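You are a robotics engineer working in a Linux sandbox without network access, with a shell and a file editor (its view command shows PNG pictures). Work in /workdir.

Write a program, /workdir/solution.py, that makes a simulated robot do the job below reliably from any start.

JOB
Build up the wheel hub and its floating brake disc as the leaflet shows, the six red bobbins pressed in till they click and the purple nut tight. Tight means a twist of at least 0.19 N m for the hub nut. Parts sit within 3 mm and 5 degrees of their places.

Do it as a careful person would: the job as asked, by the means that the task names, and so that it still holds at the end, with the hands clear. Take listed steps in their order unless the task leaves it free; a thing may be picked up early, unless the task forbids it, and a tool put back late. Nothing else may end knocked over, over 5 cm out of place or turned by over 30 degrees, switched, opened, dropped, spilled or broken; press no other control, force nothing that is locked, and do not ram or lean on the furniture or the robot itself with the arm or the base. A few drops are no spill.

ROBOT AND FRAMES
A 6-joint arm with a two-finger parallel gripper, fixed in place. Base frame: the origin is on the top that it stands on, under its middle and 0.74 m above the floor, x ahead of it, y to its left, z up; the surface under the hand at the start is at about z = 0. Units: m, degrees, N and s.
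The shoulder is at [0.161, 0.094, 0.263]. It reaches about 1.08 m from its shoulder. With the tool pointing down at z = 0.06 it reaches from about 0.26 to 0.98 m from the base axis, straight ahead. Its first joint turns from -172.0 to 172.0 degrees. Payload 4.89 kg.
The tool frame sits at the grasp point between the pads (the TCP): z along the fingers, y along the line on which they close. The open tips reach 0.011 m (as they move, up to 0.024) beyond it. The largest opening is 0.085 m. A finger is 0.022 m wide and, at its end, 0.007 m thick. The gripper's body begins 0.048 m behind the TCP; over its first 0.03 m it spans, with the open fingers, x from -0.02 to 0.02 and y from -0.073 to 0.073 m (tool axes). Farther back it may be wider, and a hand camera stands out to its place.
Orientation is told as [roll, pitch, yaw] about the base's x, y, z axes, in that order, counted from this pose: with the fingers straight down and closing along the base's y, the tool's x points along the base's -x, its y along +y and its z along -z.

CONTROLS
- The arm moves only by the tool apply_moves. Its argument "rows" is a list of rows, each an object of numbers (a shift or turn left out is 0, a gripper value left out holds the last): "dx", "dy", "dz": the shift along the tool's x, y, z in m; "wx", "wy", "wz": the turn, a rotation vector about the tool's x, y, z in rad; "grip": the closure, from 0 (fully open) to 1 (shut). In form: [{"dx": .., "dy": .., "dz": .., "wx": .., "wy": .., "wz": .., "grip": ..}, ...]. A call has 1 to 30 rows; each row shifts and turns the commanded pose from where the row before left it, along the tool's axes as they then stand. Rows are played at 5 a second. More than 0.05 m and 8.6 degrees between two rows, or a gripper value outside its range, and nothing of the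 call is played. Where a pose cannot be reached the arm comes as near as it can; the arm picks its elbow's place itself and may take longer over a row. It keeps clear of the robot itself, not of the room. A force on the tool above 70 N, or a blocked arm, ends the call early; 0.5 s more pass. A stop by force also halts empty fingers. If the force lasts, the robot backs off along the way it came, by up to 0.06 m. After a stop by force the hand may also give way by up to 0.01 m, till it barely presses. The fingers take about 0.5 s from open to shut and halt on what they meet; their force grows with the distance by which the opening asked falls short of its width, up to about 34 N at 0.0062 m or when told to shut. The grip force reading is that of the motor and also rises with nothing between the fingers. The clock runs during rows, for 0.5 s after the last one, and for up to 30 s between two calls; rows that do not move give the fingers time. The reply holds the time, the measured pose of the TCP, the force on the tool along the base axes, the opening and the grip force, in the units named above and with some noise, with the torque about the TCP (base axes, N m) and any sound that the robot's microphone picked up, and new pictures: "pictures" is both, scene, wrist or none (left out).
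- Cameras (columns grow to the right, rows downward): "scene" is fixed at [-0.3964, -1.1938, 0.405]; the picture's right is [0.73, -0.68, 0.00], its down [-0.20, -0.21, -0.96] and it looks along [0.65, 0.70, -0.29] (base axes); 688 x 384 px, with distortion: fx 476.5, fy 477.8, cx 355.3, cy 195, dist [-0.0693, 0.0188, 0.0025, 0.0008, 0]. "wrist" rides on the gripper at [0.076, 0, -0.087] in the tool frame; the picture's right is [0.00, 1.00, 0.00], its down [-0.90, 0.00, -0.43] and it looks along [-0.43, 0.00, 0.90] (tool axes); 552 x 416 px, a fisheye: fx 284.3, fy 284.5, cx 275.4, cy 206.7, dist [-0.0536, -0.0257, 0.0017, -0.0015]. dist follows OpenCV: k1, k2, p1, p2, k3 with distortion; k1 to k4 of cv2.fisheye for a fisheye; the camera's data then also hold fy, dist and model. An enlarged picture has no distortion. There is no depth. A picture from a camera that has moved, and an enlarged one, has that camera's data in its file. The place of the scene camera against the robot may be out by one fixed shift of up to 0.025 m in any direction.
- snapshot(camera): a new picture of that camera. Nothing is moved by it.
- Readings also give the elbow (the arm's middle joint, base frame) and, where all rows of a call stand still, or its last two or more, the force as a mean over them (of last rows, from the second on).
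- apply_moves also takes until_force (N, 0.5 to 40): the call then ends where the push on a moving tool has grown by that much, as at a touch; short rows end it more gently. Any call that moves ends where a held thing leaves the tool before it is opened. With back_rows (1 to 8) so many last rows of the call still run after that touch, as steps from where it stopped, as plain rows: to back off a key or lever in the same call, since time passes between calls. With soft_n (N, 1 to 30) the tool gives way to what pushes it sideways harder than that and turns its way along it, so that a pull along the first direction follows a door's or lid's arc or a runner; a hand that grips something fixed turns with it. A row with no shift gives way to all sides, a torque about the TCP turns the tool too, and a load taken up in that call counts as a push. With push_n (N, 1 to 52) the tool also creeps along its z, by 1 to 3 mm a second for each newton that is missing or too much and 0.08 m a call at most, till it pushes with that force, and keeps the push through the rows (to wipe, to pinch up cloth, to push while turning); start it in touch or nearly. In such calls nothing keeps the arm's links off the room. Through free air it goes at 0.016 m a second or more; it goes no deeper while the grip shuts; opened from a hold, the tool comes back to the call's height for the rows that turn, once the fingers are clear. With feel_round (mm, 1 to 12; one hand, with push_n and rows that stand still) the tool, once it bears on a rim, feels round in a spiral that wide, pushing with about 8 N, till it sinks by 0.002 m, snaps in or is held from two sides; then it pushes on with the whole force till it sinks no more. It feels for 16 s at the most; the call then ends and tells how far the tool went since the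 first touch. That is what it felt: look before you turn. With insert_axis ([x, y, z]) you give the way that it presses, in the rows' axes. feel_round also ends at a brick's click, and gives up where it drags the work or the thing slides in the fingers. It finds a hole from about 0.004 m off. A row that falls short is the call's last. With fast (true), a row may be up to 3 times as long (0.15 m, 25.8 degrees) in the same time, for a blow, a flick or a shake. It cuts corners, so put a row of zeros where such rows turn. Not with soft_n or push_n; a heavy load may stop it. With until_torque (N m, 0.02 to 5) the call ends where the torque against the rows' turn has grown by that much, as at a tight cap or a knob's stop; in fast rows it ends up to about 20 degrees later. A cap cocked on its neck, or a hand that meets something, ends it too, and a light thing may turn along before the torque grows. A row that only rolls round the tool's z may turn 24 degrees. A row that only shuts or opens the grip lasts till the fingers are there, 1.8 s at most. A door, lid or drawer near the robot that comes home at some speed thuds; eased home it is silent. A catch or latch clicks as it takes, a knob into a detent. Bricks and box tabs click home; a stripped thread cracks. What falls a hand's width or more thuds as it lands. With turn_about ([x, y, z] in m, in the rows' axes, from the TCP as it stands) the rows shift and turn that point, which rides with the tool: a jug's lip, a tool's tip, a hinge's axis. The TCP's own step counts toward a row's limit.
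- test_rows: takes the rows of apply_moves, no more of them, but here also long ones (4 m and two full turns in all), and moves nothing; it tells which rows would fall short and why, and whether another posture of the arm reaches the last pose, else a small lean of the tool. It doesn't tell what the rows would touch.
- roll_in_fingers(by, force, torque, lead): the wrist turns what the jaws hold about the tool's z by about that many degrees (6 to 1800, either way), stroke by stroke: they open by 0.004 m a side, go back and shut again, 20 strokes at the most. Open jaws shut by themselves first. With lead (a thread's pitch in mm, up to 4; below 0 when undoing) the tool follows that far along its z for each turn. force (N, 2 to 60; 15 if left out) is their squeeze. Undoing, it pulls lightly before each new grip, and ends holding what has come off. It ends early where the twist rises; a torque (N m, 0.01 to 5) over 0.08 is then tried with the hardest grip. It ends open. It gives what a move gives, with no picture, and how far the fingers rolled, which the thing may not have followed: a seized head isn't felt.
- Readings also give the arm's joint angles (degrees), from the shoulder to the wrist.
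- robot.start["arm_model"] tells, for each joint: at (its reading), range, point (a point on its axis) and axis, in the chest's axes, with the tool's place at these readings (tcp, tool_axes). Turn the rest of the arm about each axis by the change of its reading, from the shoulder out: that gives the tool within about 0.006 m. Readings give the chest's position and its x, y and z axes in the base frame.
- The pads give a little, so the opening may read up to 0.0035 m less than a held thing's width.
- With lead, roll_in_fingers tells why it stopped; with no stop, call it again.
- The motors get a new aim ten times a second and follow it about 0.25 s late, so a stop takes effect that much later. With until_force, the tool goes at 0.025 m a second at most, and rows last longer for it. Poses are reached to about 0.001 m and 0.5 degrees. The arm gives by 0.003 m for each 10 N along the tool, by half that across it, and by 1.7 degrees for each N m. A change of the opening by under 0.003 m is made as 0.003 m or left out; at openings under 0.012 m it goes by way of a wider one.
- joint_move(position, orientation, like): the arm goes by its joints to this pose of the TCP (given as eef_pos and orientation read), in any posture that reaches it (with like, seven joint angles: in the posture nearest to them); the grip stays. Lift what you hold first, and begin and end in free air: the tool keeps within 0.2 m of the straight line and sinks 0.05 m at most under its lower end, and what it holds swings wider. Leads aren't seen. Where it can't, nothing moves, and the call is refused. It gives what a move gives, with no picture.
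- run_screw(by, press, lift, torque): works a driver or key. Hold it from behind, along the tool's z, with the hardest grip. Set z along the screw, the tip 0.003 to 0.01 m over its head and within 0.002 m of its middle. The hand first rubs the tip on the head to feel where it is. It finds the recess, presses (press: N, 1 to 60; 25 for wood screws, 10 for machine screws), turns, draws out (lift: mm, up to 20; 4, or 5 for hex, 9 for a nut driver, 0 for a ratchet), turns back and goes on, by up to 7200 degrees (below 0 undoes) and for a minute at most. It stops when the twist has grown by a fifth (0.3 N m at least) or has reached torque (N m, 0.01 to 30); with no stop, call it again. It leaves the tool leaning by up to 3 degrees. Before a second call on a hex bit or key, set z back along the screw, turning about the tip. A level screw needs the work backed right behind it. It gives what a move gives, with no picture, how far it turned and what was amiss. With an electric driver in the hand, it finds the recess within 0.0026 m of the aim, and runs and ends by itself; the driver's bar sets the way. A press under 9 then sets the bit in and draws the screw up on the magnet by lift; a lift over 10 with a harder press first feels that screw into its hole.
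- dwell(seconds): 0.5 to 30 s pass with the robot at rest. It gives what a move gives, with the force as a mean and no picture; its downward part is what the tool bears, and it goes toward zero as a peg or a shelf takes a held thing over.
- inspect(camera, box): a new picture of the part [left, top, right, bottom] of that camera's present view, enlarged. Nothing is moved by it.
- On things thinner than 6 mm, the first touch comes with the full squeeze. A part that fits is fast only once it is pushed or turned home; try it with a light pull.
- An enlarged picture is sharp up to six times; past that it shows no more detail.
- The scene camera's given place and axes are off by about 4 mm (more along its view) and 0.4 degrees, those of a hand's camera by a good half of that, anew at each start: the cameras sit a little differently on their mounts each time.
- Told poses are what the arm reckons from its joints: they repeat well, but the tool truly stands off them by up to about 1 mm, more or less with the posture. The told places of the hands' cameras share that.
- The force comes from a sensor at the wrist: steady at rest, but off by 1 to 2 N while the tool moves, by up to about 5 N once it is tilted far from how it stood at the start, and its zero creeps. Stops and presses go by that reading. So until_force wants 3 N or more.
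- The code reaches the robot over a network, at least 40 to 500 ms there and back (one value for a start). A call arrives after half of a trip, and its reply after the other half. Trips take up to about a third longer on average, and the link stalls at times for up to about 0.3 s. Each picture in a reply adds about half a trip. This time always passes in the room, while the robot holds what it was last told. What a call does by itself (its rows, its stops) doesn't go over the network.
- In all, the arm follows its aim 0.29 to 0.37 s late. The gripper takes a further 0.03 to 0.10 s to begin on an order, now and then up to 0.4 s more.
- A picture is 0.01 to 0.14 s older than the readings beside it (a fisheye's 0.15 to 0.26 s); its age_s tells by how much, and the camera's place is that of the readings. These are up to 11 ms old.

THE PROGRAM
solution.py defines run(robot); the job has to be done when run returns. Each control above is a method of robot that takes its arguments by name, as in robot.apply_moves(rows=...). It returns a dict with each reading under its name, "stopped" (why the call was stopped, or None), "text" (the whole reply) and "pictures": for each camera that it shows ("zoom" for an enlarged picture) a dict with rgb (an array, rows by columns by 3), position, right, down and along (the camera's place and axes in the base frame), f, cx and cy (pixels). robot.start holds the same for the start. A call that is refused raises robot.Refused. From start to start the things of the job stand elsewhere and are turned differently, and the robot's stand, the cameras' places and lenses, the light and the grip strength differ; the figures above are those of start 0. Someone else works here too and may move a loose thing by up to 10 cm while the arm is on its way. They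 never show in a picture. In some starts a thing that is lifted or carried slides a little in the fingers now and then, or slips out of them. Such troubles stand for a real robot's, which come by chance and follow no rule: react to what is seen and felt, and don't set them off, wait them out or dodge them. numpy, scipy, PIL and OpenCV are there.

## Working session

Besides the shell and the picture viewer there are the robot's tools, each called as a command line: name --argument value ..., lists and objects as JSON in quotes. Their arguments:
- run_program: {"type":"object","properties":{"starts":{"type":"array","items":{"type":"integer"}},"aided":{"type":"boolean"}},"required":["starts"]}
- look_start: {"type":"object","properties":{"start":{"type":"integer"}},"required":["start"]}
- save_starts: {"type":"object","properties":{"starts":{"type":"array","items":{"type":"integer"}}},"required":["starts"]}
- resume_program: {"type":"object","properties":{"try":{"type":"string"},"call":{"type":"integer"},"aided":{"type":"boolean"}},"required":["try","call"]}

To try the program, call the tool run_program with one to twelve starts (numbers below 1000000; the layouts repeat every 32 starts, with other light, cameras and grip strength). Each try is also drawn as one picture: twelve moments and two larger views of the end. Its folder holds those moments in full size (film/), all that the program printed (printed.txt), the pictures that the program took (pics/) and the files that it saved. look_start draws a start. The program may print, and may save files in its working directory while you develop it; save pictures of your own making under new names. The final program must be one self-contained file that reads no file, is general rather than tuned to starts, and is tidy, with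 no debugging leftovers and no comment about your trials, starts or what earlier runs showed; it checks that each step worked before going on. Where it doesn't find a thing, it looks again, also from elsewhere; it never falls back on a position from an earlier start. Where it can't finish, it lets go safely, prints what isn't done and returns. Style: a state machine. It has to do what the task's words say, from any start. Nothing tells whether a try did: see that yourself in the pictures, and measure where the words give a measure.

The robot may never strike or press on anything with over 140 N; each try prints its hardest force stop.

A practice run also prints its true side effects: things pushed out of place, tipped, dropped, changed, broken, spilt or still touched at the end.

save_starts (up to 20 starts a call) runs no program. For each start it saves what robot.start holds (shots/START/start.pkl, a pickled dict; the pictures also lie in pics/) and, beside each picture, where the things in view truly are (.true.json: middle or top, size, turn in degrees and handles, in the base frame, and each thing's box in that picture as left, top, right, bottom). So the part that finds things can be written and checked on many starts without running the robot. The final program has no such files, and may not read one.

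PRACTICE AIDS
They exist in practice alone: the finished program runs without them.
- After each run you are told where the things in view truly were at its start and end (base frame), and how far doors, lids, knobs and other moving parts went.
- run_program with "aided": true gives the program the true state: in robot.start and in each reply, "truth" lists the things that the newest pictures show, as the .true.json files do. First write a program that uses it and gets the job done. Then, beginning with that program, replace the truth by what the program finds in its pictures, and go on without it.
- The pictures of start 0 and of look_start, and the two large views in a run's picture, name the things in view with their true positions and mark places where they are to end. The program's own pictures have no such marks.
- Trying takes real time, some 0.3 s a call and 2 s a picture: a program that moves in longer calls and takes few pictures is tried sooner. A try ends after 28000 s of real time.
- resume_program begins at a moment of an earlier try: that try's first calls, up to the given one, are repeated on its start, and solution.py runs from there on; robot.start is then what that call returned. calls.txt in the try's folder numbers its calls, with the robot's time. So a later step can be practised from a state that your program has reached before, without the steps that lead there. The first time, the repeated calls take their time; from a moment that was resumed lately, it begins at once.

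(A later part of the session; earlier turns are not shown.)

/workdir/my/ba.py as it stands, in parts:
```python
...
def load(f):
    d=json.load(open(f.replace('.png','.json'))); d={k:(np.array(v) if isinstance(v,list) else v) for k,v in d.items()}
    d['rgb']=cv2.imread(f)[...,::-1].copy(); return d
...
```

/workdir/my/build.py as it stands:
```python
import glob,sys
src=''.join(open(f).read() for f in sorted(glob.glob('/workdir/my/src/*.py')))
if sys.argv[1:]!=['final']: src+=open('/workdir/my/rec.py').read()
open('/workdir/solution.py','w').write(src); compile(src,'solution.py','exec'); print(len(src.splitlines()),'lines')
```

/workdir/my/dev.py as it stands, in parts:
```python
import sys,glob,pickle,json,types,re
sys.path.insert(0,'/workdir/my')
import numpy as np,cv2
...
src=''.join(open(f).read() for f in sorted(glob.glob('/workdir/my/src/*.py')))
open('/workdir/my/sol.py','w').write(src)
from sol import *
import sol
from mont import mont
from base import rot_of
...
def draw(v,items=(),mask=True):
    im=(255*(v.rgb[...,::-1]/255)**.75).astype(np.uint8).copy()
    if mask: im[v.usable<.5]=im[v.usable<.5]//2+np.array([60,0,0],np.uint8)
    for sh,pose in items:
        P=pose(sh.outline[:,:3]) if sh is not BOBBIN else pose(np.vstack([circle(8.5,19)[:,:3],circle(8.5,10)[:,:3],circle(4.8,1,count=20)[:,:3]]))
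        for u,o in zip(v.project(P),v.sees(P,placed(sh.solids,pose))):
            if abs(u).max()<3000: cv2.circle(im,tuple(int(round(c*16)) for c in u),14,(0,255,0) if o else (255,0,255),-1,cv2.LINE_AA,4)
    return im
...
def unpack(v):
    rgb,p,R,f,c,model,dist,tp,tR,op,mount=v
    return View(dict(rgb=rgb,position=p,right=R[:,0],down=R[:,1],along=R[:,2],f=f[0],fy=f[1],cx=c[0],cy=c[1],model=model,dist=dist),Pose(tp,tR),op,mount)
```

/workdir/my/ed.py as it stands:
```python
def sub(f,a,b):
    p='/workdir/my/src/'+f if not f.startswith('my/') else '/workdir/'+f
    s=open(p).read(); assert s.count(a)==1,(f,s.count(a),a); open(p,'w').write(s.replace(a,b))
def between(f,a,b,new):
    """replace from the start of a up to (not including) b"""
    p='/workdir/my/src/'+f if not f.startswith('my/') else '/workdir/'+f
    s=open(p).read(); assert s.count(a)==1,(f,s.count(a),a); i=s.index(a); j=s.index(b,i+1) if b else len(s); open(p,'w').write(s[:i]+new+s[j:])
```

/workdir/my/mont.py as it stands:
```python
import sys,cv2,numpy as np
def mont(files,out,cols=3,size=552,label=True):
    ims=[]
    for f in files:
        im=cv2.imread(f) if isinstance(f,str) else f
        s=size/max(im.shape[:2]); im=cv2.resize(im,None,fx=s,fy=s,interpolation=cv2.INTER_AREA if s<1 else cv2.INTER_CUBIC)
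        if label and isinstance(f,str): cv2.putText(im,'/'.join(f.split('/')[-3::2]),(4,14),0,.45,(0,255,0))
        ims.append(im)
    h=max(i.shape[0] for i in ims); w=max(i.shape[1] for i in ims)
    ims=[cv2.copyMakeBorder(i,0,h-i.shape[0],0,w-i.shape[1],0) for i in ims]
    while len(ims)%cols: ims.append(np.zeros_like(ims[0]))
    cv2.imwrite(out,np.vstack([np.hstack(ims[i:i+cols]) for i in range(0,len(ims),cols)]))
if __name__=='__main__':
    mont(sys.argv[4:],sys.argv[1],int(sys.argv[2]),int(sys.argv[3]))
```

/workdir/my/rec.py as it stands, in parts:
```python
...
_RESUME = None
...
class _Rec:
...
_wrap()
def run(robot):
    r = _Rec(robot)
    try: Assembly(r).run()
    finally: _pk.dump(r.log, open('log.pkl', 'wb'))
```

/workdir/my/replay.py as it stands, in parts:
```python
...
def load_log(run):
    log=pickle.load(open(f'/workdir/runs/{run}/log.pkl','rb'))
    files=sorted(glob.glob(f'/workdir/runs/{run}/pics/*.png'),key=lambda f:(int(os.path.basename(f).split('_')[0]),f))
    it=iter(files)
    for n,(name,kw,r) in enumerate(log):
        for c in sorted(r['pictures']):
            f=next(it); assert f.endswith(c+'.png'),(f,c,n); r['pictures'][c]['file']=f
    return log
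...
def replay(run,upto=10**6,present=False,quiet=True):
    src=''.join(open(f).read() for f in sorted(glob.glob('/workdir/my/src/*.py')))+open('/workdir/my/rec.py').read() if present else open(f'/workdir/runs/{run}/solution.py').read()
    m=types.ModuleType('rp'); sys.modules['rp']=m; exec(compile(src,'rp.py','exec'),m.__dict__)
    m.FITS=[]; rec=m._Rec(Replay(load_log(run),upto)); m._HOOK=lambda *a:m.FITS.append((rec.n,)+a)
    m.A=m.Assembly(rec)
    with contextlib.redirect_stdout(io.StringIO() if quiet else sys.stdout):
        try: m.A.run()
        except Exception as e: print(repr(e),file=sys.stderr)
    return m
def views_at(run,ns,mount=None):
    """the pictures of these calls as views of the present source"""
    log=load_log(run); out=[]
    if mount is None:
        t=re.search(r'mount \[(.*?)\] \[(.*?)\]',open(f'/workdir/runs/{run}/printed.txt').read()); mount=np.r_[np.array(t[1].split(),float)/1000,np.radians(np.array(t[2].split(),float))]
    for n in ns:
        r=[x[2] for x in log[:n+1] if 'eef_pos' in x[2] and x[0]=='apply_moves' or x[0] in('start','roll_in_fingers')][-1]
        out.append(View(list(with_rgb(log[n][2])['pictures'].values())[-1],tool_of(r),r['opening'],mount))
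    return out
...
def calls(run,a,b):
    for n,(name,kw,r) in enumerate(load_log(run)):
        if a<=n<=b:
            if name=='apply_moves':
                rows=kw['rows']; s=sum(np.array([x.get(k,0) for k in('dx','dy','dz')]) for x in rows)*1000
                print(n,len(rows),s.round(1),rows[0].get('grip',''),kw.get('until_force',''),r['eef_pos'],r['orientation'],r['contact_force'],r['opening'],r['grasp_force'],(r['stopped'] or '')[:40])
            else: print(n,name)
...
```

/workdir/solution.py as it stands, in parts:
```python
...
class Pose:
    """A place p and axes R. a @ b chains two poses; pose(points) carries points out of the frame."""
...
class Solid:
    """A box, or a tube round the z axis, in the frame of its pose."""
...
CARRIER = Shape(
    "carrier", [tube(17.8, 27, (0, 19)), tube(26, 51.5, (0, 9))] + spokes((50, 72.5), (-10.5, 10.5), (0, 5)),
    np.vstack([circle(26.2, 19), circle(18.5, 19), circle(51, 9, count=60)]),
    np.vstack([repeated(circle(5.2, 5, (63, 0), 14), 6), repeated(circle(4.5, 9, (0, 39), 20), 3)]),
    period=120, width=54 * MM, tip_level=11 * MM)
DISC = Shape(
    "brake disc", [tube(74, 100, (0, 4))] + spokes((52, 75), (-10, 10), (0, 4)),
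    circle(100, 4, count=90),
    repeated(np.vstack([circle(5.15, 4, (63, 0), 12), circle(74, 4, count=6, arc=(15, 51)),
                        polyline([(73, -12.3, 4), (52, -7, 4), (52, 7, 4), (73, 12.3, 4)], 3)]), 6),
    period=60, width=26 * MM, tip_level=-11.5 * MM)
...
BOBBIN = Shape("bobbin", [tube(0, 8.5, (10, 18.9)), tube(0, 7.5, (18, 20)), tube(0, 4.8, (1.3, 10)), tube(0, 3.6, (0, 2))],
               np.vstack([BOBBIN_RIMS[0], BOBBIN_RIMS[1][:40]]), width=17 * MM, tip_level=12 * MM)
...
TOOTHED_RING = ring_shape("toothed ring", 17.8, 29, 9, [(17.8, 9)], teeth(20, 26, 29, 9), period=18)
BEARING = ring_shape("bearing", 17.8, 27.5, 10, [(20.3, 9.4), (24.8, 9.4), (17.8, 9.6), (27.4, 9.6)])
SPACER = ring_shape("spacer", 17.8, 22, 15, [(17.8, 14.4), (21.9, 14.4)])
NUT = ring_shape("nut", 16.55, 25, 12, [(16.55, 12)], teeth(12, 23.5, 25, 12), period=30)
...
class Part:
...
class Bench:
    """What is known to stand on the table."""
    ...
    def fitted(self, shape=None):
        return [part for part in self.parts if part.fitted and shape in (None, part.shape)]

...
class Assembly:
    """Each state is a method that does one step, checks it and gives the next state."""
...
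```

```bash
cd /workdir; cut -c1-200 runs/018_start5/printed.txt | sed -n 1,75p | grep -v "leaflet (" ; grep -h -e snap -e Hitch -e thud runs/018_start11/printed.txt runs/018_start1/printed.txt runs/018_start2/printed.txt | cut -c1-150
```

```text
#0 0s seek_hub 
#4 6s survey 
#31 37s calibrate 
   hub (524.2,-56.8,-0.1)y45.0t0.0 mount [ 3.6 -1.8 -2.8] [-0.02 -0.04 -0.17]
#47 76s take_stock 
   carr[652,-207,0] brak[323,154,22] bobb[504,-347,0] bobb[360,-181,0] bobb[602,39,0] bobb[378,-41,0] bobb[622,-17,0] bobb[466,-31,0] toot[546,-441,0] bear[672,-464,0] bear[861,-190,0] spac[600,-338,0
#47 76s examine bobbin
   rec bobb (466.8,-33.8,7.8)y-0.0t0.1 d=[0.6,-3.0,7.9] a=0.1 s=0.92 err=[0.8,-0.8,-0.2]
#53 101s approach bobbin
   park lean 0 yaw -15 open 31 cost 14
   ref bobb (467.0,-33.5,7.8)y0.0t0.0 d=[0.1,0.3,0.0] a=0.0 s=0.78 err=[1.0,-0.5,-0.2]
#60 115s carry bobbin
   ref bobb (495.6,113.2,30.3)y0.0t0.2 d=[0.6,-0.2,-0.9] a=0.2 s=0.82 err=[1.6,-0.8,-0.7]
#63 119s lower bobbin
   left at (495.7,113.3,-1.1)y0.0t0.2 goal (495.8,112.9,-0.1)y0.0t0.0
#67 128s examine bobbin
   rec bobb (622.6,-16.9,0.1)y-0.0t0.1 d=[0.4,-0.1,0.1] a=0.1 s=0.84 err=[0.6,-0.9,0.1]
#74 140s approach bobbin
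   park lean 0 yaw 60 open 31 cost 0
   ref bobb (622.5,-16.7,0.1)y0.0t0.0 d=[-0.1,0.2,0.0] a=0.0 s=0.88 err=[0.5,-0.7,0.1]
#81 153s carry bobbin
   ref bobb (694.4,-83.9,29.3)y-0.0t0.4 d=[1.4,0.4,-0.7] a=0.4 s=0.88 err=[1.5,0.1,-0.7]
#84 156s lower bobbin
   left at (693.8,-85.0,-1.1)y-0.0t0.4 goal (693.9,-85.0,-0.1)y0.0t0.0
#88 164s examine bobbin
   rec bobb (603.3,39.2,0.1)y0.0t0.2 d=[1.1,-0.0,0.1] a=0.2 s=0.71 err=[1.3,-0.8,0.1]
#95 175s approach bobbin
   park lean 0 yaw 0 open 31 cost 0
   ref bobb (603.0,39.2,0.1)y3.4t0.0 d=[-0.3,0.0,0.0] a=0.0 s=0.78 err=[1.0,-0.8,0.1]
#102 187s carry bobbin
   ref bobb (452.9,297.6,29.5)y3.4t0.6 d=[0.6,0.1,-0.8] a=0.4 s=0.83 err=[0.9,-0.5,-0.5]
#105 193s lower bobbin
   left at (452.5,296.9,-0.6)y3.4t0.6 goal (453.3,296.7,-0.1)y3.4t0.0
#109 202s examine carrier
   rec carr (652.2,-208.5,0.2)y-53.9t0.2 d=[0.3,-1.1,0.2] a=0.2 s=0.76 err=[1.2,-0.6,-0.3]
#117 217s approach carrier
   fit lean 0 yaw -84 open 68 cost 0
   ref carr (652.3,-208.4,0.2)y-53.8t0.0 d=[0.1,0.2,0.0] a=0.0 s=0.71 err=[1.3,-0.4,-0.3]
#124 228s carry carrier
   ref carr (525.9,-56.2,120.4)y-45.0t0.6 d=[0.9,0.1,0.1] a=0.2 s=0.75 err=[1.0,-0.3,0.9]
#127 234s lower carrier
      #135 p=[0.5238, -0.0571, 0.0668] F=[0.7, 0.6, -1.8] M=[-0.07, 0.07, 0.0] stopped in row 10: the force on the tool changed by as much as was ask
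   left at (524.3,-57.2,36.4)y-45.0t0.2 goal (524.2,-56.8,35.9)y-45.0t0.0
#137 253s examine carrier
   rec carr (524.4,-56.9,35.7)y-45.0t0.0 d=[0.1,0.3,-0.7] a=0.2 s=0.79 err=[0.4,-0.9,-0.8]
#144 261s examine brake disc
   rec brak (323.2,152.9,21.7)y-1.7t0.1 d=[0.4,-0.9,-0.2] a=0.1 s=0.99 err=[1.2,-0.1,-0.3]
#152 279s approach brake disc
   fit lean 0 yaw -242 open 40 cost 0
   ref brak (323.4,152.8,21.7)y-1.8t0.0 d=[0.2,-0.1,0.0] a=0.0 s=0.81 err=[1.4,-0.2,-0.3]
#160 292s carry brake disc
      #162 p=[0.5859, 0.0037, 0.154] F=[0.7, 1.1, 0.7] M=[-0.16, 0.08, -0.01] stopped in row 30: the held thing left the tool; the commanded pose is
Hitch in carry: the brake disc slipped out of the fingers
#162 299s recover brake disc
#164 301s survey brake disc
#183 326s take_stock brake disc
   bobb[694,-85,0] bobb[380,-43,0] bobb[454,301,0] bobb[362,-181,0] bobb[506,-347,0] bobb[496,95,0] toot[546,-444,0] bear[673,-467,0] bear[862,-193,0] spac[601,-341,0] nut[884,-374,0]
Hitch in choose: no brake disc is to be seen
#183 326s recover brake disc
#183 326s survey brake disc
#211 365s take_stock brake disc
   brak[470,93,22] bobb[504,-347,0] bobb[360,-181,0] bobb[496,97,0] bobb[452,299,0] bobb[694,-85,0] bobb[378,-41,0] toot[546,-441,0] bear[673,-464,0] bear[861,-190,0] spac[600,-338,0] nut[883,-371,0]
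#211 365s examine brake disc
   rec brak (471.3,87.4,21.1)y16.6t3.9 d=[0.8,-5.4,-0.9] a=3.9 s=0.24 err=[1.3,-3.4,0.1]
   rec brak (471.4,87.0,21.6)y17.1t2.4 d=[1.0,-5.9,-0.3] a=2.4 s=0.20 err=[1.4,-3.9,0.6]
Hitch in examine: the brake disc is not where it was seen
#220 387s recover brake disc
#222 390s survey brake disc
#240 415s take_stock brake disc
   brak[472,87,22] bobb[506,-347,0] bobb[362,-181,0] bobb[694,-85,0] bobb[496,97,0] bobb[380,-43,0] bobb[452,301,0] toot[546,-443,0] bear[863,-192,0] bear[673,-467,0] spac[601,-340,0] nut[884,-374,0]
#240 415s examine brake disc
      #216 p=[0.1762, 0.4933, 0.0792] F=[-2.3, -3.4, 16.9] M=[-0.23, 0.04, 0.03]  heard: snap
      #255 p=[0.1221, 0.5247, 0.0792] F=[-0.2, -2.9, 14.0] M=[-0.1, 0.0, 0.01]  heard: snap
      #293 p=[0.1768, 0.43, 0.0789] F=[-2.6, -5.4, 25.4] M=[-0.19, 0.17, 0.06]  heard: snap
      #331 p=[0.122, 0.3983, 0.079] F=[-3.8, -7.5, 28.0] M=[-0.27, 0.09, 0.01]  heard: snap
      #373 p=[0.067, 0.4932, 0.079] F=[-0.8, -5.0, 24.5] M=[-0.26, 0.0, -0.02]  heard: snap
      #407 p=[0.0675, 0.4299, 0.0791] F=[-2.1, -5.7, 26.6] M=[-0.29, 0.04, 0.0]  heard: snap
Hitch in pick: the carrier slipped out of the fingers
Hitch in pick: the carrier is no longer where it was
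      #273 p=[0.5073, -0.1175, 0.0788] F=[-3.5, 3.7, 24.8] M=[0.23, 0.07, 0.02]  heard: snap
      #312 p=[0.5689, -0.1021, 0.0788] F=[-4.9, 2.8, 30.7] M=[0.2, 0.18, 0.0]  heard: snap
      #347 p=[0.4625, -0.0738, 0.0787] F=[-5.5, 1.9, 25.8] M=[0.2, 0.22, 0.04]  heard: snap
      #386 p=[0.5848, -0.0413, 0.0788] F=[-6.1, 1.6, 23.5] M=[0.09, 0.26, 0.02]  heard: snap
      #426 p=[0.5408, 0.0043, 0.0787] F=[-5.2, 1.6, 24.4] M=[0.07, 0.26, 0.02]  heard: snap
      #466 p=[0.4791, -0.0128, 0.0787] F=[-5.1, 2.0, 25.7] M=[0.1, 0.12, 0.04]  heard: snap
      #611 p=[0.6073, -0.2445, 0.1559] F=[1.3, -1.1, -0.4] M=[0.16, 0.15, 0.02] stopped in row 15: the held thing left the tool; the commanded pose is
Hitch in carry: the nut slipped out of the fingers
      #225 p=[0.3846, -0.4287, 0.0788] F=[-0.6, 6.7, 30.5] M=[0.11, 0.2, 0.01]  heard: snap
Hitch in examine: the bobbin is not where it was seen
      #319 p=[0.3847, -0.4929, 0.0793] F=[0.2, 1.6, 15.0] M=[0.08, 0.14, 0.01]  heard: snap
      #360 p=[0.2754, -0.4297, 0.079] F=[-0.9, 6.6, 24.9] M=[0.22, 0.15, 0.07]  heard: snap
      #396 p=[0.276, -0.4926, 0.0789] F=[-1.0, 6.5, 23.9] M=[0.23, 0.14, 0.08]  heard: snap
      #438 p=[0.3311, -0.5244, 0.0789] F=[-1.2, 2.8, 23.0] M=[0.17, 0.18, 0.07]  heard: snap
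      #483 p=[0.3295, -0.397, 0.0791] F=[-1.2, 6.3, 24.5] M=[0.19, 0.24, 0.04]  heard: snap
```

View /workdir/runs/018_start5/film.png

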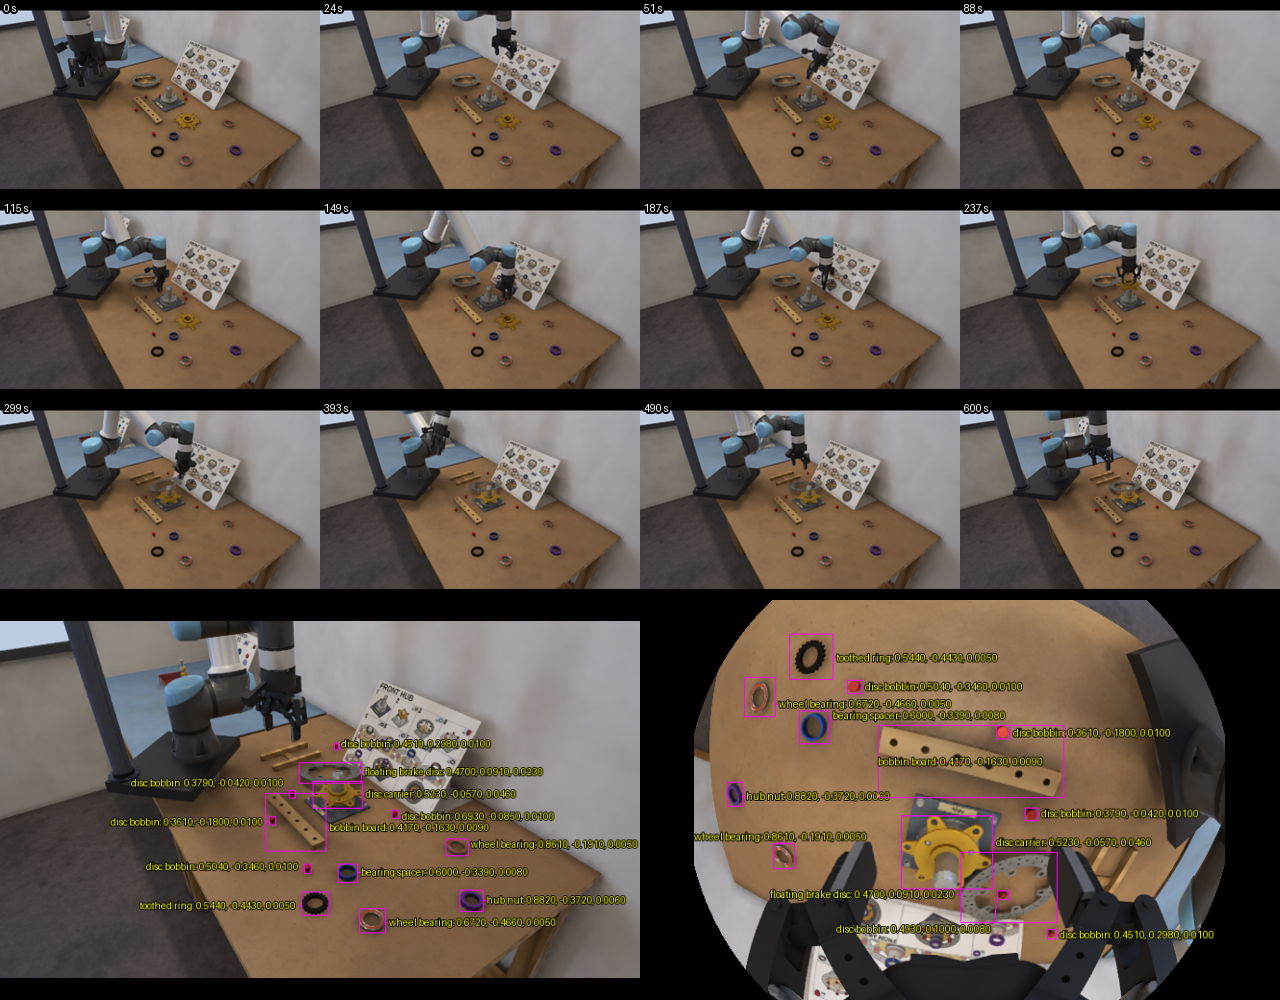

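```bash
cd /workdir && python3 - <<'E'
import sys; sys.path.insert(0,'my')
from replay import *
calls('018_start5',157,163)
log=load_log('018_start5')
for n in range(157,163): 
    if 'moment' in log[n][2]: print(log[n][2]['moment'],log[n][2]['time'])
print([t for t in log[183][2]['truth']+log[170][2].get('truth',[])+log[214][2].get('truth',[]) if 'brake' in t['name']])
import re
t=open('runs/018_start1/printed.txt').read()
i=t.index('Hitch in pick'); print(t[i-500:i+1900])
E
```

```text
157 3 [-0.  -0.8 -0.6]   [0.4003, 0.1938, 0.074] [0.2, -0.2, 118.3] [0.6, 0.1, 1.2] 0.0406 0.0 
158 14 [-0.3  0.1 40. ]  5 [0.4, 0.1937, 0.0347] [0.2, -0.2, 118.3] [0.5, -0.1, 0.2] 0.0403 0.0 
159 1 [0 0 0] 1.0  [0.4, 0.1937, 0.0347] [0.2, -0.2, 118.3] [-0.7, 0.2, -0.4] 0.024 30.2 
160 11 [  0.8   2.4 -34.6]   [0.4008, 0.193, 0.0691] [3.9, -0.6, 118.3] [0.8, 0.5, -5.4] 0.0243 30.7 
161 test_rows
162 30 [261.  -32.2 -89.2]   [0.5859, 0.0037, 0.154] [3.9, -0.3, 135.1] [0.7, 1.1, 0.7] 0.0 21.1 stopped in row 30: the held thing left t
163 test_rows
[0.0, 0.08, -0.01] 284.8
[0.02, 0.05, 0.01] 288.3
[0.12, -0.2, 0.08] 289.4
[0.1, -0.25, -0.03] 292.3
[-0.16, 0.08, -0.01] 298.8
[{'name': 'floating brake disc', 'centre': [0.47, 0.091, 0.023], 'size': [0.2, 0.197, 0.004], 'yaw': -107.0, 'tilt': 12, 'foot_top_z': [-0.008, 0.054]}, {'name': 'floating brake disc', 'centre': [0.47, 0.091, 0.023], 'size': [0.2, 0.197, 0.004], 'yaw': -107.0, 'tilt': 12, 'foot_top_z': [-0.008, 0.054]}, {'name': 'floating brake disc', 'centre': [0.47, 0.091, 0.023], 'size': [0.2, 0.197, 0.004], 'yaw': -107.0, 'tilt': 12, 'foot_top_z': [-0.008, 0.054]}]
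r bobbin
   left at (411.2,283.1,-0.5)y0.0t0.0 goal (410.7,282.8,0.0)y0.0t0.0
#93 213s examine carrier
   rec carr (668.5,-133.3,0.2)y29.0t0.2 d=[0.2,-1.3,0.1] a=0.2 s=0.69 err=[0.5,-0.4,-0.3]
#100 227s approach carrier
   fit lean 0 yaw -1 open 68 cost 0
   ref carr (668.3,-133.4,0.2)y28.9t0.0 d=[-0.2,-0.1,0.0] a=0.0 s=0.68 err=[0.3,-0.4,-0.3]
      #107 p=[0.6689, -0.1334, 0.0657] F=[-0.7, 0.3, -0.1] M=[-0.07, -0.1, -0.02] stopped in row 9: the held thing left the tool; the commanded pose is 
Hitch in pick: the carrier slipped out of the fingers
#107 242s recover carrier
#110 246s survey carrier
#129 279s take_stock carrier
   carr[668,-133,0] brak[340,106,22] bobb[382,-283,0] bobb[762,-251,0] bobb[412,283,0] bobb[572,-245,0] bobb[534,-205,0] bobb[500,-317,0] toot[707,-281,0] bear[780,-363,0] bear[877,-327,0] spac[893,-170,0] nut[665,-374,0]
   leaflet (163.1,0.1,0.0)y0.1t0.0 bobbin board (-150.3,0.8,0.0)y0.1t0.0 disc rest (-13.3,245.1,-0.0)y82.4t0.0
#129 279s examine carrier
   rec carr (668.9,-133.2,0.2)y29.0t0.3 d=[1.1,-0.1,0.2] a=0.3 s=0.73 err=[0.9,-0.2,-0.3]
#135 298s approach carrier
   fit lean 0 yaw 59 open 68 cost 0
   ref carr (671.1,-131.8,0.2)y28.0t0.0 d=[2.2,1.4,0.0] a=0.0 s=0.05
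Hitch in pick: the carrier is no longer where it was
#139 304s recover carrier
#141 308s survey carrier
#167 348s take_stock carrier
   carr[716,-157,0] brak[341,107,22] bobb[382,-283,0] bobb[534,-203,0] bobb[412,285,0] bobb[762,-247,0] bobb[502,-317,0] bobb[574,-247,0] toot[708,-280,0] bear[878,-326,0] bear[781,-362,0] spac[893,-169,0] nut[666,-373,0]
   leaflet (161.6,0.5,0.0)y-0.4t0.0 bobbin board (-148.6,0.9,0.0)y0.1t0.0 disc rest (-13.3,245.1,-0.0)y82.4t0.0
#167 348s examine carrier
   rec carr (716.4,-157.7,-0.3)y28.5t0.0 d=[0.1,-1.2,-0.3] a=0.0 s=0.84 err=[0.4,-0.7,-0.8]
#173 367s approach carrier
   fit lean 0 yaw -1 open 68 cost 0
   ref carr (716.2,-157.7,-0.3)y28.5t0.0 d=[-0.2,0.0,0.0] a=0.0 s=0.70 err=[0.2,-0.7,-0.8]
#180 383s carry carrier
   ref carr (523.8,-57.8,120.8)y75.1t0.4 d=[-0.1,-0.7,0.5] a=0.2 s=0.75 err=[-0.1,-0.8,0.3]
#183 389s lower carrier
      #189 p=[0.5233, -0.0566, 0.0665] F=[-0.6, -0.4, -2.5] M=[0.01, 0.01, 0.0] stopped in row 11: the force on the tool changed by as much as was ask
   left at (523.7,-57.1,36.6)y75.2t0.2 goal (523.8,-56.7,36.0)y75.0t0.0
#191 410s examine carrier
   rec carr (524.0,-56.8,35.6)y75.1t0.2 d=[0.3,0.4,-1.0] 
```

```bash
cd /workdir && python3 - <<'E'
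import sys; sys.path.insert(0,'my')
from replay import *
for run in ('017_start1','018_start1','018_start2','018_start11','018_start5'):
    log=load_log(run); print(run)
    held=[(n,r) for n,(a,k,r) in enumerate(log) if 0.02<r.get('opening',0)<0.027 and r['grasp_force']>15]
    a,b=held[0][0],held[-1][0]
    print(' ',[(n,round(r['time']-held[0][1]['time']),r['opening'],r['grasp_force'],r['contact_force'][2],round(float(np.hypot(*(np.array(r['moment'])-log[a-1][2]['moment'])[:2])),2)) for n,r in held[::2]])
    for n in range(a,b):
        for t in log[n][2].get('truth',[]) if log[n][2]['pictures'] else []:
            if 'brake' in t['name']: print('   truth',n,t['centre'],t['tilt'],[x[2]['orientation'] for x in log[:n] if x[0]=='apply_moves'][-1])
E
grep -h "ref brak" runs/018*/printed.txt; python3 - <<'E'
import pickle
s=pickle.load(open('/workdir/shots/5/start.pkl','rb')); print([k for k in s]); print(s['text'][:1500])
E
```

```text
017_start1
  [(186, 0, 0.0241, 42.4, -0.2, 0.34), (189, 11, 0.0244, 42.5, -5.2, 0.41), (193, 16, 0.0244, 42.4, -5.2, 0.34), (195, 20, 0.0244, 42.6, -4.6, 0.33), (197, 27, 0.0244, 43.2, -4.2, 0.42), (201, 32, 0.0244, 42.9, -5.3, 0.43), (203, 35, 0.0244, 42.4, -5.0, 0.38), (205, 39, 0.0244, 42.7, -5.1, 0.39), (207, 42, 0.0244, 43.2, -5.4, 0.38), (209, 46, 0.0244, 42.7, 1.2, 0.15)]
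   truth 191 [0.523, -0.056, 0.124] 1 [-3.8, -0.3, 14.4]
   truth 192 [0.523, -0.056, 0.124] 1 [-3.8, -0.3, 14.4]
   truth 198 [0.523, -0.056, 0.054] 0 [-2.7, 0.4, 15.4]
   truth 199 [0.523, -0.056, 0.054] 0 [-2.7, 0.4, 15.4]
018_start1
  [(212, 0, 0.0241, 43.1, -0.3, 0.15), (215, 11, 0.0244, 41.9, -5.5, 0.23), (219, 16, 0.0244, 43.2, -5.3, 0.34), (221, 20, 0.0244, 42.8, -5.8, 0.25), (225, 28, 0.0244, 42.8, -5.0, 0.31), (227, 32, 0.0244, 43.0, -5.3, 0.33), (229, 36, 0.0244, 43.3, -4.6, 0.35)]
   truth 217 [0.525, -0.056, 0.124] 2 [4.0, -0.5, 135.4]
   truth 218 [0.525, -0.056, 0.124] 2 [4.0, -0.5, 135.4]
   truth 223 [0.524, -0.056, 0.056] 2 [4.1, -1.3, 135.4]
   truth 224 [0.524, -0.056, 0.056] 2 [4.1, -1.3, 135.4]
018_start2
  [(158, 0, 0.0244, 29.1, 0.6, 0.19), (161, 10, 0.0244, 29.9, -4.6, 0.42), (165, 14, 0.0244, 29.6, -4.2, 0.47), (169, 21, 0.0244, 30.5, -4.4, 0.46), (171, 24, 0.0244, 29.7, -4.0, 0.39)]
   truth 163 [0.331, -0.46, 0.124] 0 [-4.0, -0.1, -29.4]
   truth 164 [0.331, -0.46, 0.124] 0 [-4.0, -0.1, -29.4]
   truth 167 [0.33, -0.461, 0.054] 0 [-3.8, 0.1, -29.4]
   truth 168 [0.33, -0.461, 0.054] 0 [-3.8, 0.1, -29.4]
018_start11
  [(150, 0, 0.0244, 28.4, 0.2, 0.34), (153, 6, 0.0244, 28.7, -5.4, 0.39), (157, 16, 0.0244, 28.6, -4.3, 0.42), (161, 25, 0.0244, 28.6, -4.3, 0.43), (163, 28, 0.0244, 28.3, -4.0, 0.41), (165, 32, 0.0244, 29.0, -4.3, 0.39), (167, 37, 0.0244, 29.1, -0.6, 0.36)]
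   truth 155 [0.12, 0.459, 0.122] 0 [3.8, 9.7, 30.9]
   truth 156 [0.12, 0.459, 0.122] 0 [3.8, 9.7, 30.9]
   truth 159 [0.12, 0.46, 0.055] 0 [3.8, 9.7, 30.9]
   truth 160 [0.12, 0.46, 0.055] 0 [3.8, 9.7, 30.9]
018_start5
  [(159, 0, 0.024, 30.2, -0.4, 0.27)]
   ref brak (341.1,105.9,21.7)y15.2t0.0 d=[0.2,-0.4,0.0] a=0.0 s=0.78 err=[0.1,-0.1,-0.3]
   ref brak (525.9,-56.3,120.6)y15.4t0.7 d=[1.4,0.2,0.7] a=0.9 s=0.74 err=[0.9,-0.3,-1.4]
   ref brak (524.4,-56.6,53.5)y15.5t1.7 d=[-0.5,0.0,1.3] a=1.7 s=0.90 err=[0.4,-0.6,-0.5]
   ref brak (103.1,250.9,21.6)y-30.2t0.0 d=[0.1,0.5,0.0] a=0.0 s=0.97 err=[1.1,0.9,-0.4]
   ref brak (121.3,459.6,119.9)y-89.9t0.2 d=[0.2,-0.5,-1.2] a=0.4 s=0.93 err=[1.3,0.6,-0.1]
   ref brak (121.3,461.0,52.6)y-89.8t0.2 d=[0.2,-0.1,0.3] a=0.2 s=0.97 err=[1.3,1.0,-0.4]
   ref brak (298.6,-143.9,22.0)y-15.5t0.0 d=[0.0,-0.0,0.0] a=0.0 s=0.86 err=[-0.4,-0.9,-0.0]
   ref brak (330.3,-461.4,122.1)y30.6t0.6 d=[-0.5,-0.6,1.0] a=0.5 s=0.88 err=[-0.7,-1.4,0.1]
   ref brak (329.7,-461.6,52.1)y30.6t0.2 d=[-0.1,0.3,-0.2] a=0.2 s=0.95 err=[-0.3,-0.6,0.1]
   ref brak (323.4,152.8,21.7)y-1.8t0.0 d=[0.2,-0.1,0.0] a=0.0 s=0.81 err=[1.4,-0.2,-0.3]
['stopped', 'text', 'time', 'eef_pos', 'orientation', 'contact_force', 'moment', 'opening', 'grasp_force', 'joint angles', 'elbow', 'chest position', 'chest axes', 'pictures', 'arm_model']
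time: 0.0
eef_pos: [0.3376, -0.4982, 0.3759]
orientation: [0.0, 0.0, 0.0]
contact_force: [0.0, 0.0, 0.0]
moment: [0.0, 0.0, 0.0]
opening: 0.0851
grasp_force: 0.1
joint angles: [-74.5, 9.1, 0.0, 90.3, 99.5, 90.0, -74.5]
elbow: [0.085, -0.063, 0.6829]
chest position: [-0.0001, 0.0001, 0.263]
chest axes: [[1.0, 0.0, 0.0], [0.0, 1.0, 0.0], [0.0, 0.0, 1.0]]
```

```bash
cd /workdir && python3 - <<'E'
import sys; sys.path.insert(0,'/workdir/my')
from ed import *
between('my/rec.py','def run(robot):',None,'''def _pack(b):
    P = lambda p: (p.p.tolist(), p.R.tolist())
    return (P(b.hub), {k.name: P(v) for k, v in b.furniture.items()}, [(p.shape.name, P(p.pose), p.examined, p.fitted) for p in b.parts], b.edge.tolist())
def _unpack(s):
    S = {v.name: v for v in globals().values() if isinstance(v, Shape)}; P = lambda p: Pose(p[0], np.array(p[1]))
    return Bench(P(s[0]), {S[k]: P(v) for k, v in s[1].items()}, [Part(S[n], P(p), e, f) for n, p, e, f in s[2]], np.array(s[3], np.float32))
def _begin(r):
    A = Assembly(r)
    if _RESUME:
        A.bench, A.calibrated = _unpack(_RESUME['bench']), True
        A.arm.mount[:] = _RESUME['mount']
        A.seek_hub = getattr(A, _RESUME['state'])
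        if _RESUME.get('stop'):
            acc = A.accept
            def accept():
                n = acc(); return A.report if len(A.bench.fitted()) >= _RESUME['stop'] else n
            A.accept = accept
    return A
def run(robot):
    import sys, io
    if _RESUME:
        s = dict(robot.dwell(seconds=0.5)); s['pictures'] = robot.snapshot(camera='wrist')['pictures']; robot.start = s
    r = _Rec(robot)
    out, sys.stdout = sys.stdout, io.StringIO()
    try: _begin(r).run()
    finally:
        t, sys.stdout = sys.stdout.getvalue(), out
        open('dev.txt', 'w').write(t)
        print(' | '.join(l[9:70] if l[0] == 'H' else l[:60] for l in t.splitlines() if l[:1] in 'HNT' and l)[-500:])
        _pk.dump(r.log, open('log.pkl', 'wb'))
''')
sub('my/replay.py','m.A=m.Assembly(rec)','m.A=m._begin(rec) if hasattr(m,"_begin") else m.Assembly(rec)')
sub('my/replay.py',"open(f'/workdir/runs/{run}/printed.txt').read()","open(glob.glob(f'/workdir/runs/{run}/[dp][er][vi]*.txt')[0]).read()")
open('my/build.py','w').write('''import glob,sys
"""build.py [final | resume RUN CALL [state [stop]]]"""
src=''.join(open(f).read() for f in sorted(glob.glob('/workdir/my/src/*.py')))
if sys.argv[1:]!=['final']: src+=open('/workdir/my/rec.py').read()
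if sys.argv[1:2]==['resume']:
    from replay import *
    m=replay(sys.argv[2],int(sys.argv[3]))
    g={}; exec(open('/workdir/my/rec.py').read().split('def _pack')[1].split('def _unpack')[0].join(['def _pack','']),g)
    R=dict(bench=g['_pack'](m.A.bench),mount=m.A.arm.mount.tolist(),state=(sys.argv[4:5] or ['recover'])[0],stop=int((sys.argv[5:6] or [0])[0]))
    src=src.replace('_RESUME = None','_RESUME = '+repr(R)); print(len(m.A.bench.fitted()),'fitted')
open('/workdir/solution.py','w').write(src); compile(src,'solution.py','exec'); print(len(src.splitlines()),'lines')
''')
E
cat > my/keepfits.py <<'E'
from replay import *
for run in sys.argv[1:]:
    m=replay(run); out=[]; log=load_log(run)
    for n,name,views,shape,pose,r,a,k in m.FITS:
        mid=r[0](Z*shape.height/2); T=[t for t in log[n][2].get('truth',[]) if shape.name.split()[-1] in t['name'] and math.dist(t['centre'],mid)<0.03]
        out.append((n,name,[(v.rgb,v.told.p,v.told.R,v.focal,v.centre,v.model,v.dist,v.tool.p,v.tool.R,v.opening,v.mount.copy()) for v in views],shape.name,(pose.p,pose.R),(r[0].p,r[0].R,r[1]),T,[(s.low,s.high,s.bore,s.pose.p,s.pose.R) for s in a[1]]))
    pickle.dump(out,open(f'/workdir/my/fits_{run}.pkl','wb'))
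E
cat >> my/dev.py <<'E'
def solids_of(L): return [Solid(a,b,c,Pose(p,R)) for a,b,c,p,R in L]
SH={s.name:s for s in (CARRIER,DISC,BOBBIN,TOOTHED_RING,BEARING,SPACER,NUT)}
E
(python3 my/keepfits.py 018_start1 018_start5 &  python3 my/keepfits.py 018_start2 018_start11; wait); ls -la my/*.pkl
cat > my/t3.py <<'E'
from dev import *
ims=[]
for run in ('018_start2','018_start11'):
  for n,name,views,sn,pose,r,T,S in pickle.load(open(f'my/fits_{run}.pkl','rb')):
    if sn in('bearing','spacer') and len(ims)<12 and (name=='refit' or r[0][2]>0.05): ims.append(draw(unpack(views[0]),[(SH[sn],Pose(*r[:2]))]))
mont(ims[:6],'my/a.png',3,600)
E
python3 my/t3.py
```

```text
-rw-r--r-- 1 agent agent 86192047 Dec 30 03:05 my/fits_018_start1.pkl
-rw-r--r-- 1 agent agent 33140182 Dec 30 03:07 my/fits_018_start5.pkl
-rw-r--r-- 1 agent agent      619 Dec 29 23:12 my/hubpar.pkl
-rw-r--r-- 1 agent agent    69644 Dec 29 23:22 my/reach_pts.pklTraceback (most recent call last):
  File "/workdir/my/keepfits.py", line 1, in <module>
    from replay import *
  File "/workdir/my/replay.py", line 2, in <module>
    from dev import *
  File "/workdir/my/dev.py", line 21, in <module>
    NAMES={'disc carrier':CARRIER,'floating brake disc':DISC,'toothed ring':TOOTHED_RING,'wheel bearing':BEARING,'bearing spacer':SPACER,'disc bobbin':BOBBIN,'hub nut':NUT}
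                          ^^^^^^^
NameError: name 'CARRIER' is not defined
Traceback (most recent call last):
  File "/workdir/my/t3.py", line 4, in <module>
    for n,name,views,sn,pose,r,T,S in pickle.load(open(f'my/fits_{run}.pkl','rb')):
                                                  ~~~~^^^^^^^^^^^^^^^^^^^^^^^^^^^
FileNotFoundError: [Errno 2] No such file or directory: 'my/fits_018_start2.pkl'
```

View /workdir/my/a.png

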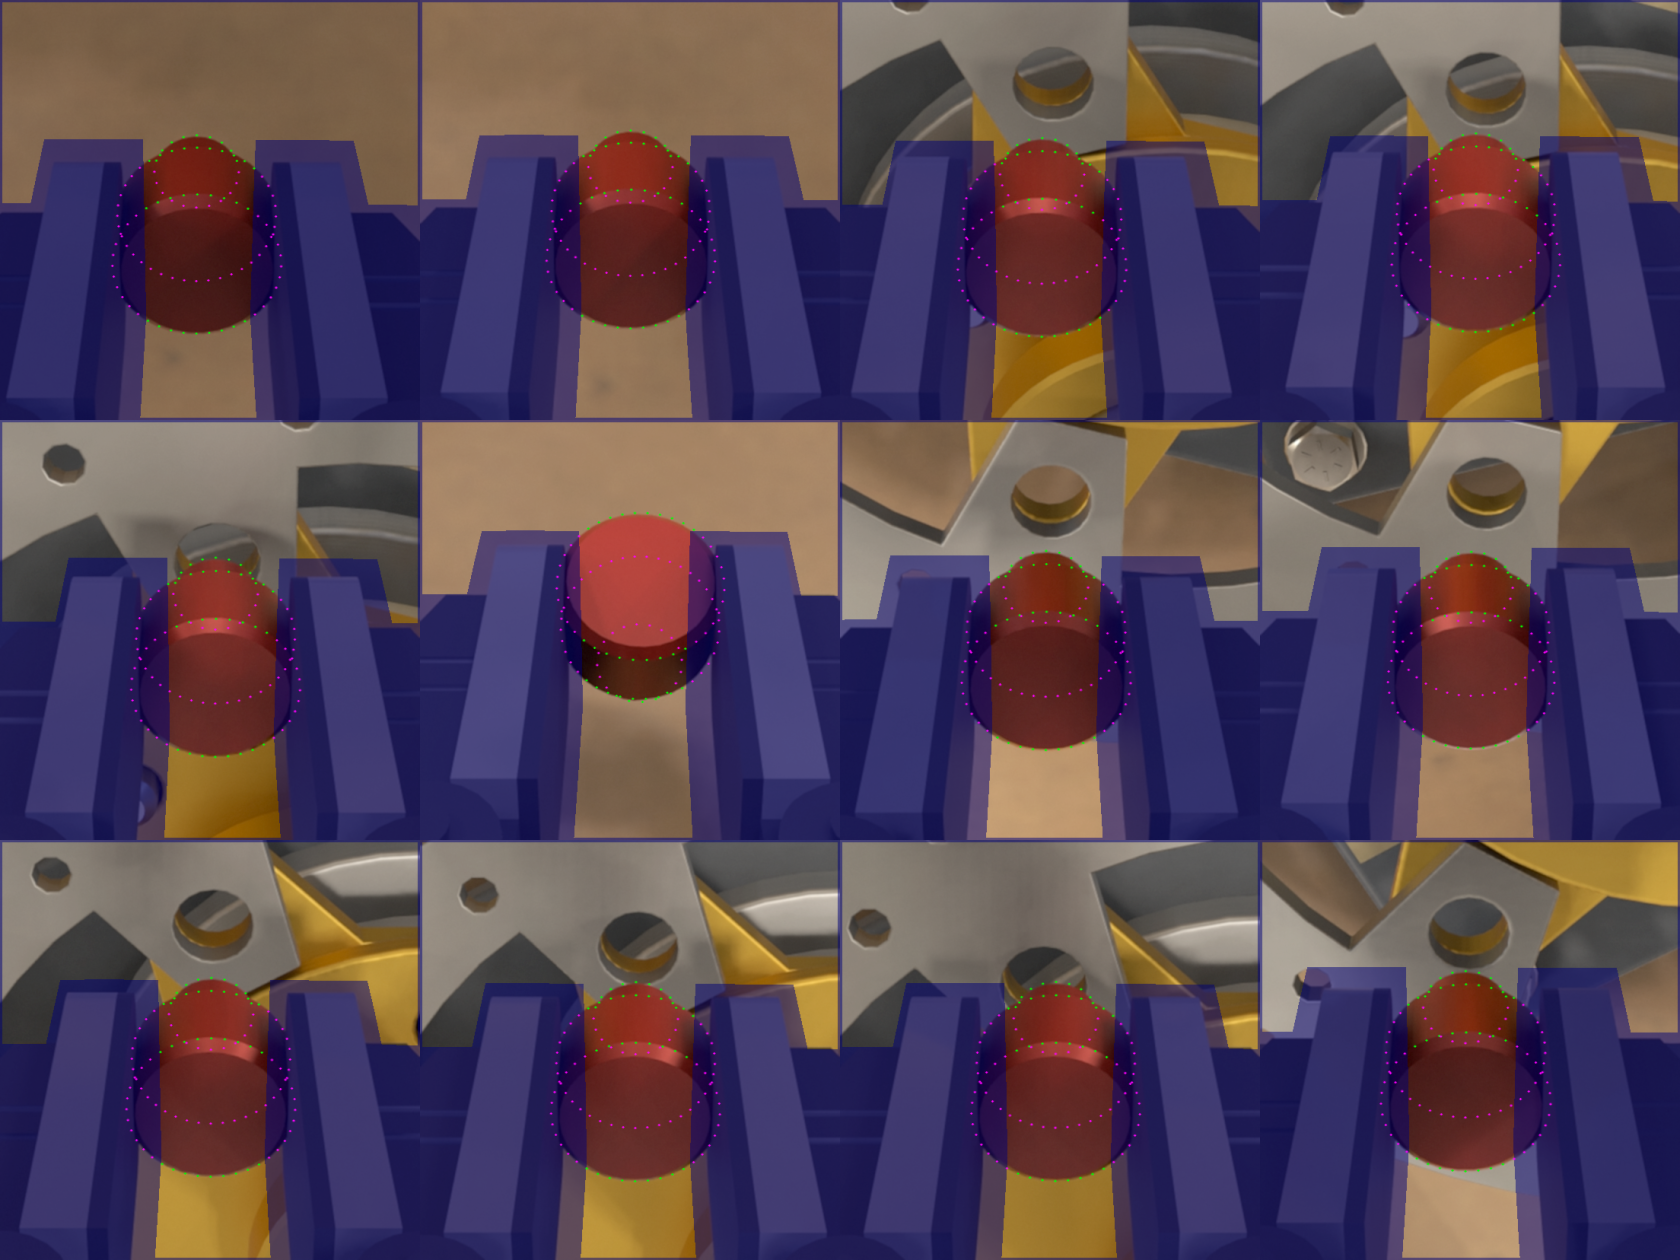

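```bash
cd /workdir && python3 - <<'E'
import sys; sys.path.insert(0,'/workdir/my')
from ed import *
sub('my/dev.py','''open('/workdir/my/sol.py','w').write(src)
from sol import *
import sol
''','''sol=types.ModuleType('sol'); sys.modules['sol']=sol
import linecache; linecache.cache['sol.py']=(len(src),None,src.splitlines(True),'sol.py')
exec(compile(src,'sol.py','exec'),sol.__dict__)
from sol import *
''')
E
rm -f my/sol.py; (python3 my/keepfits.py 018_start2 &  python3 my/keepfits.py 018_start11; wait); python3 my/t3.py && echo ok
```

```text
ok
```

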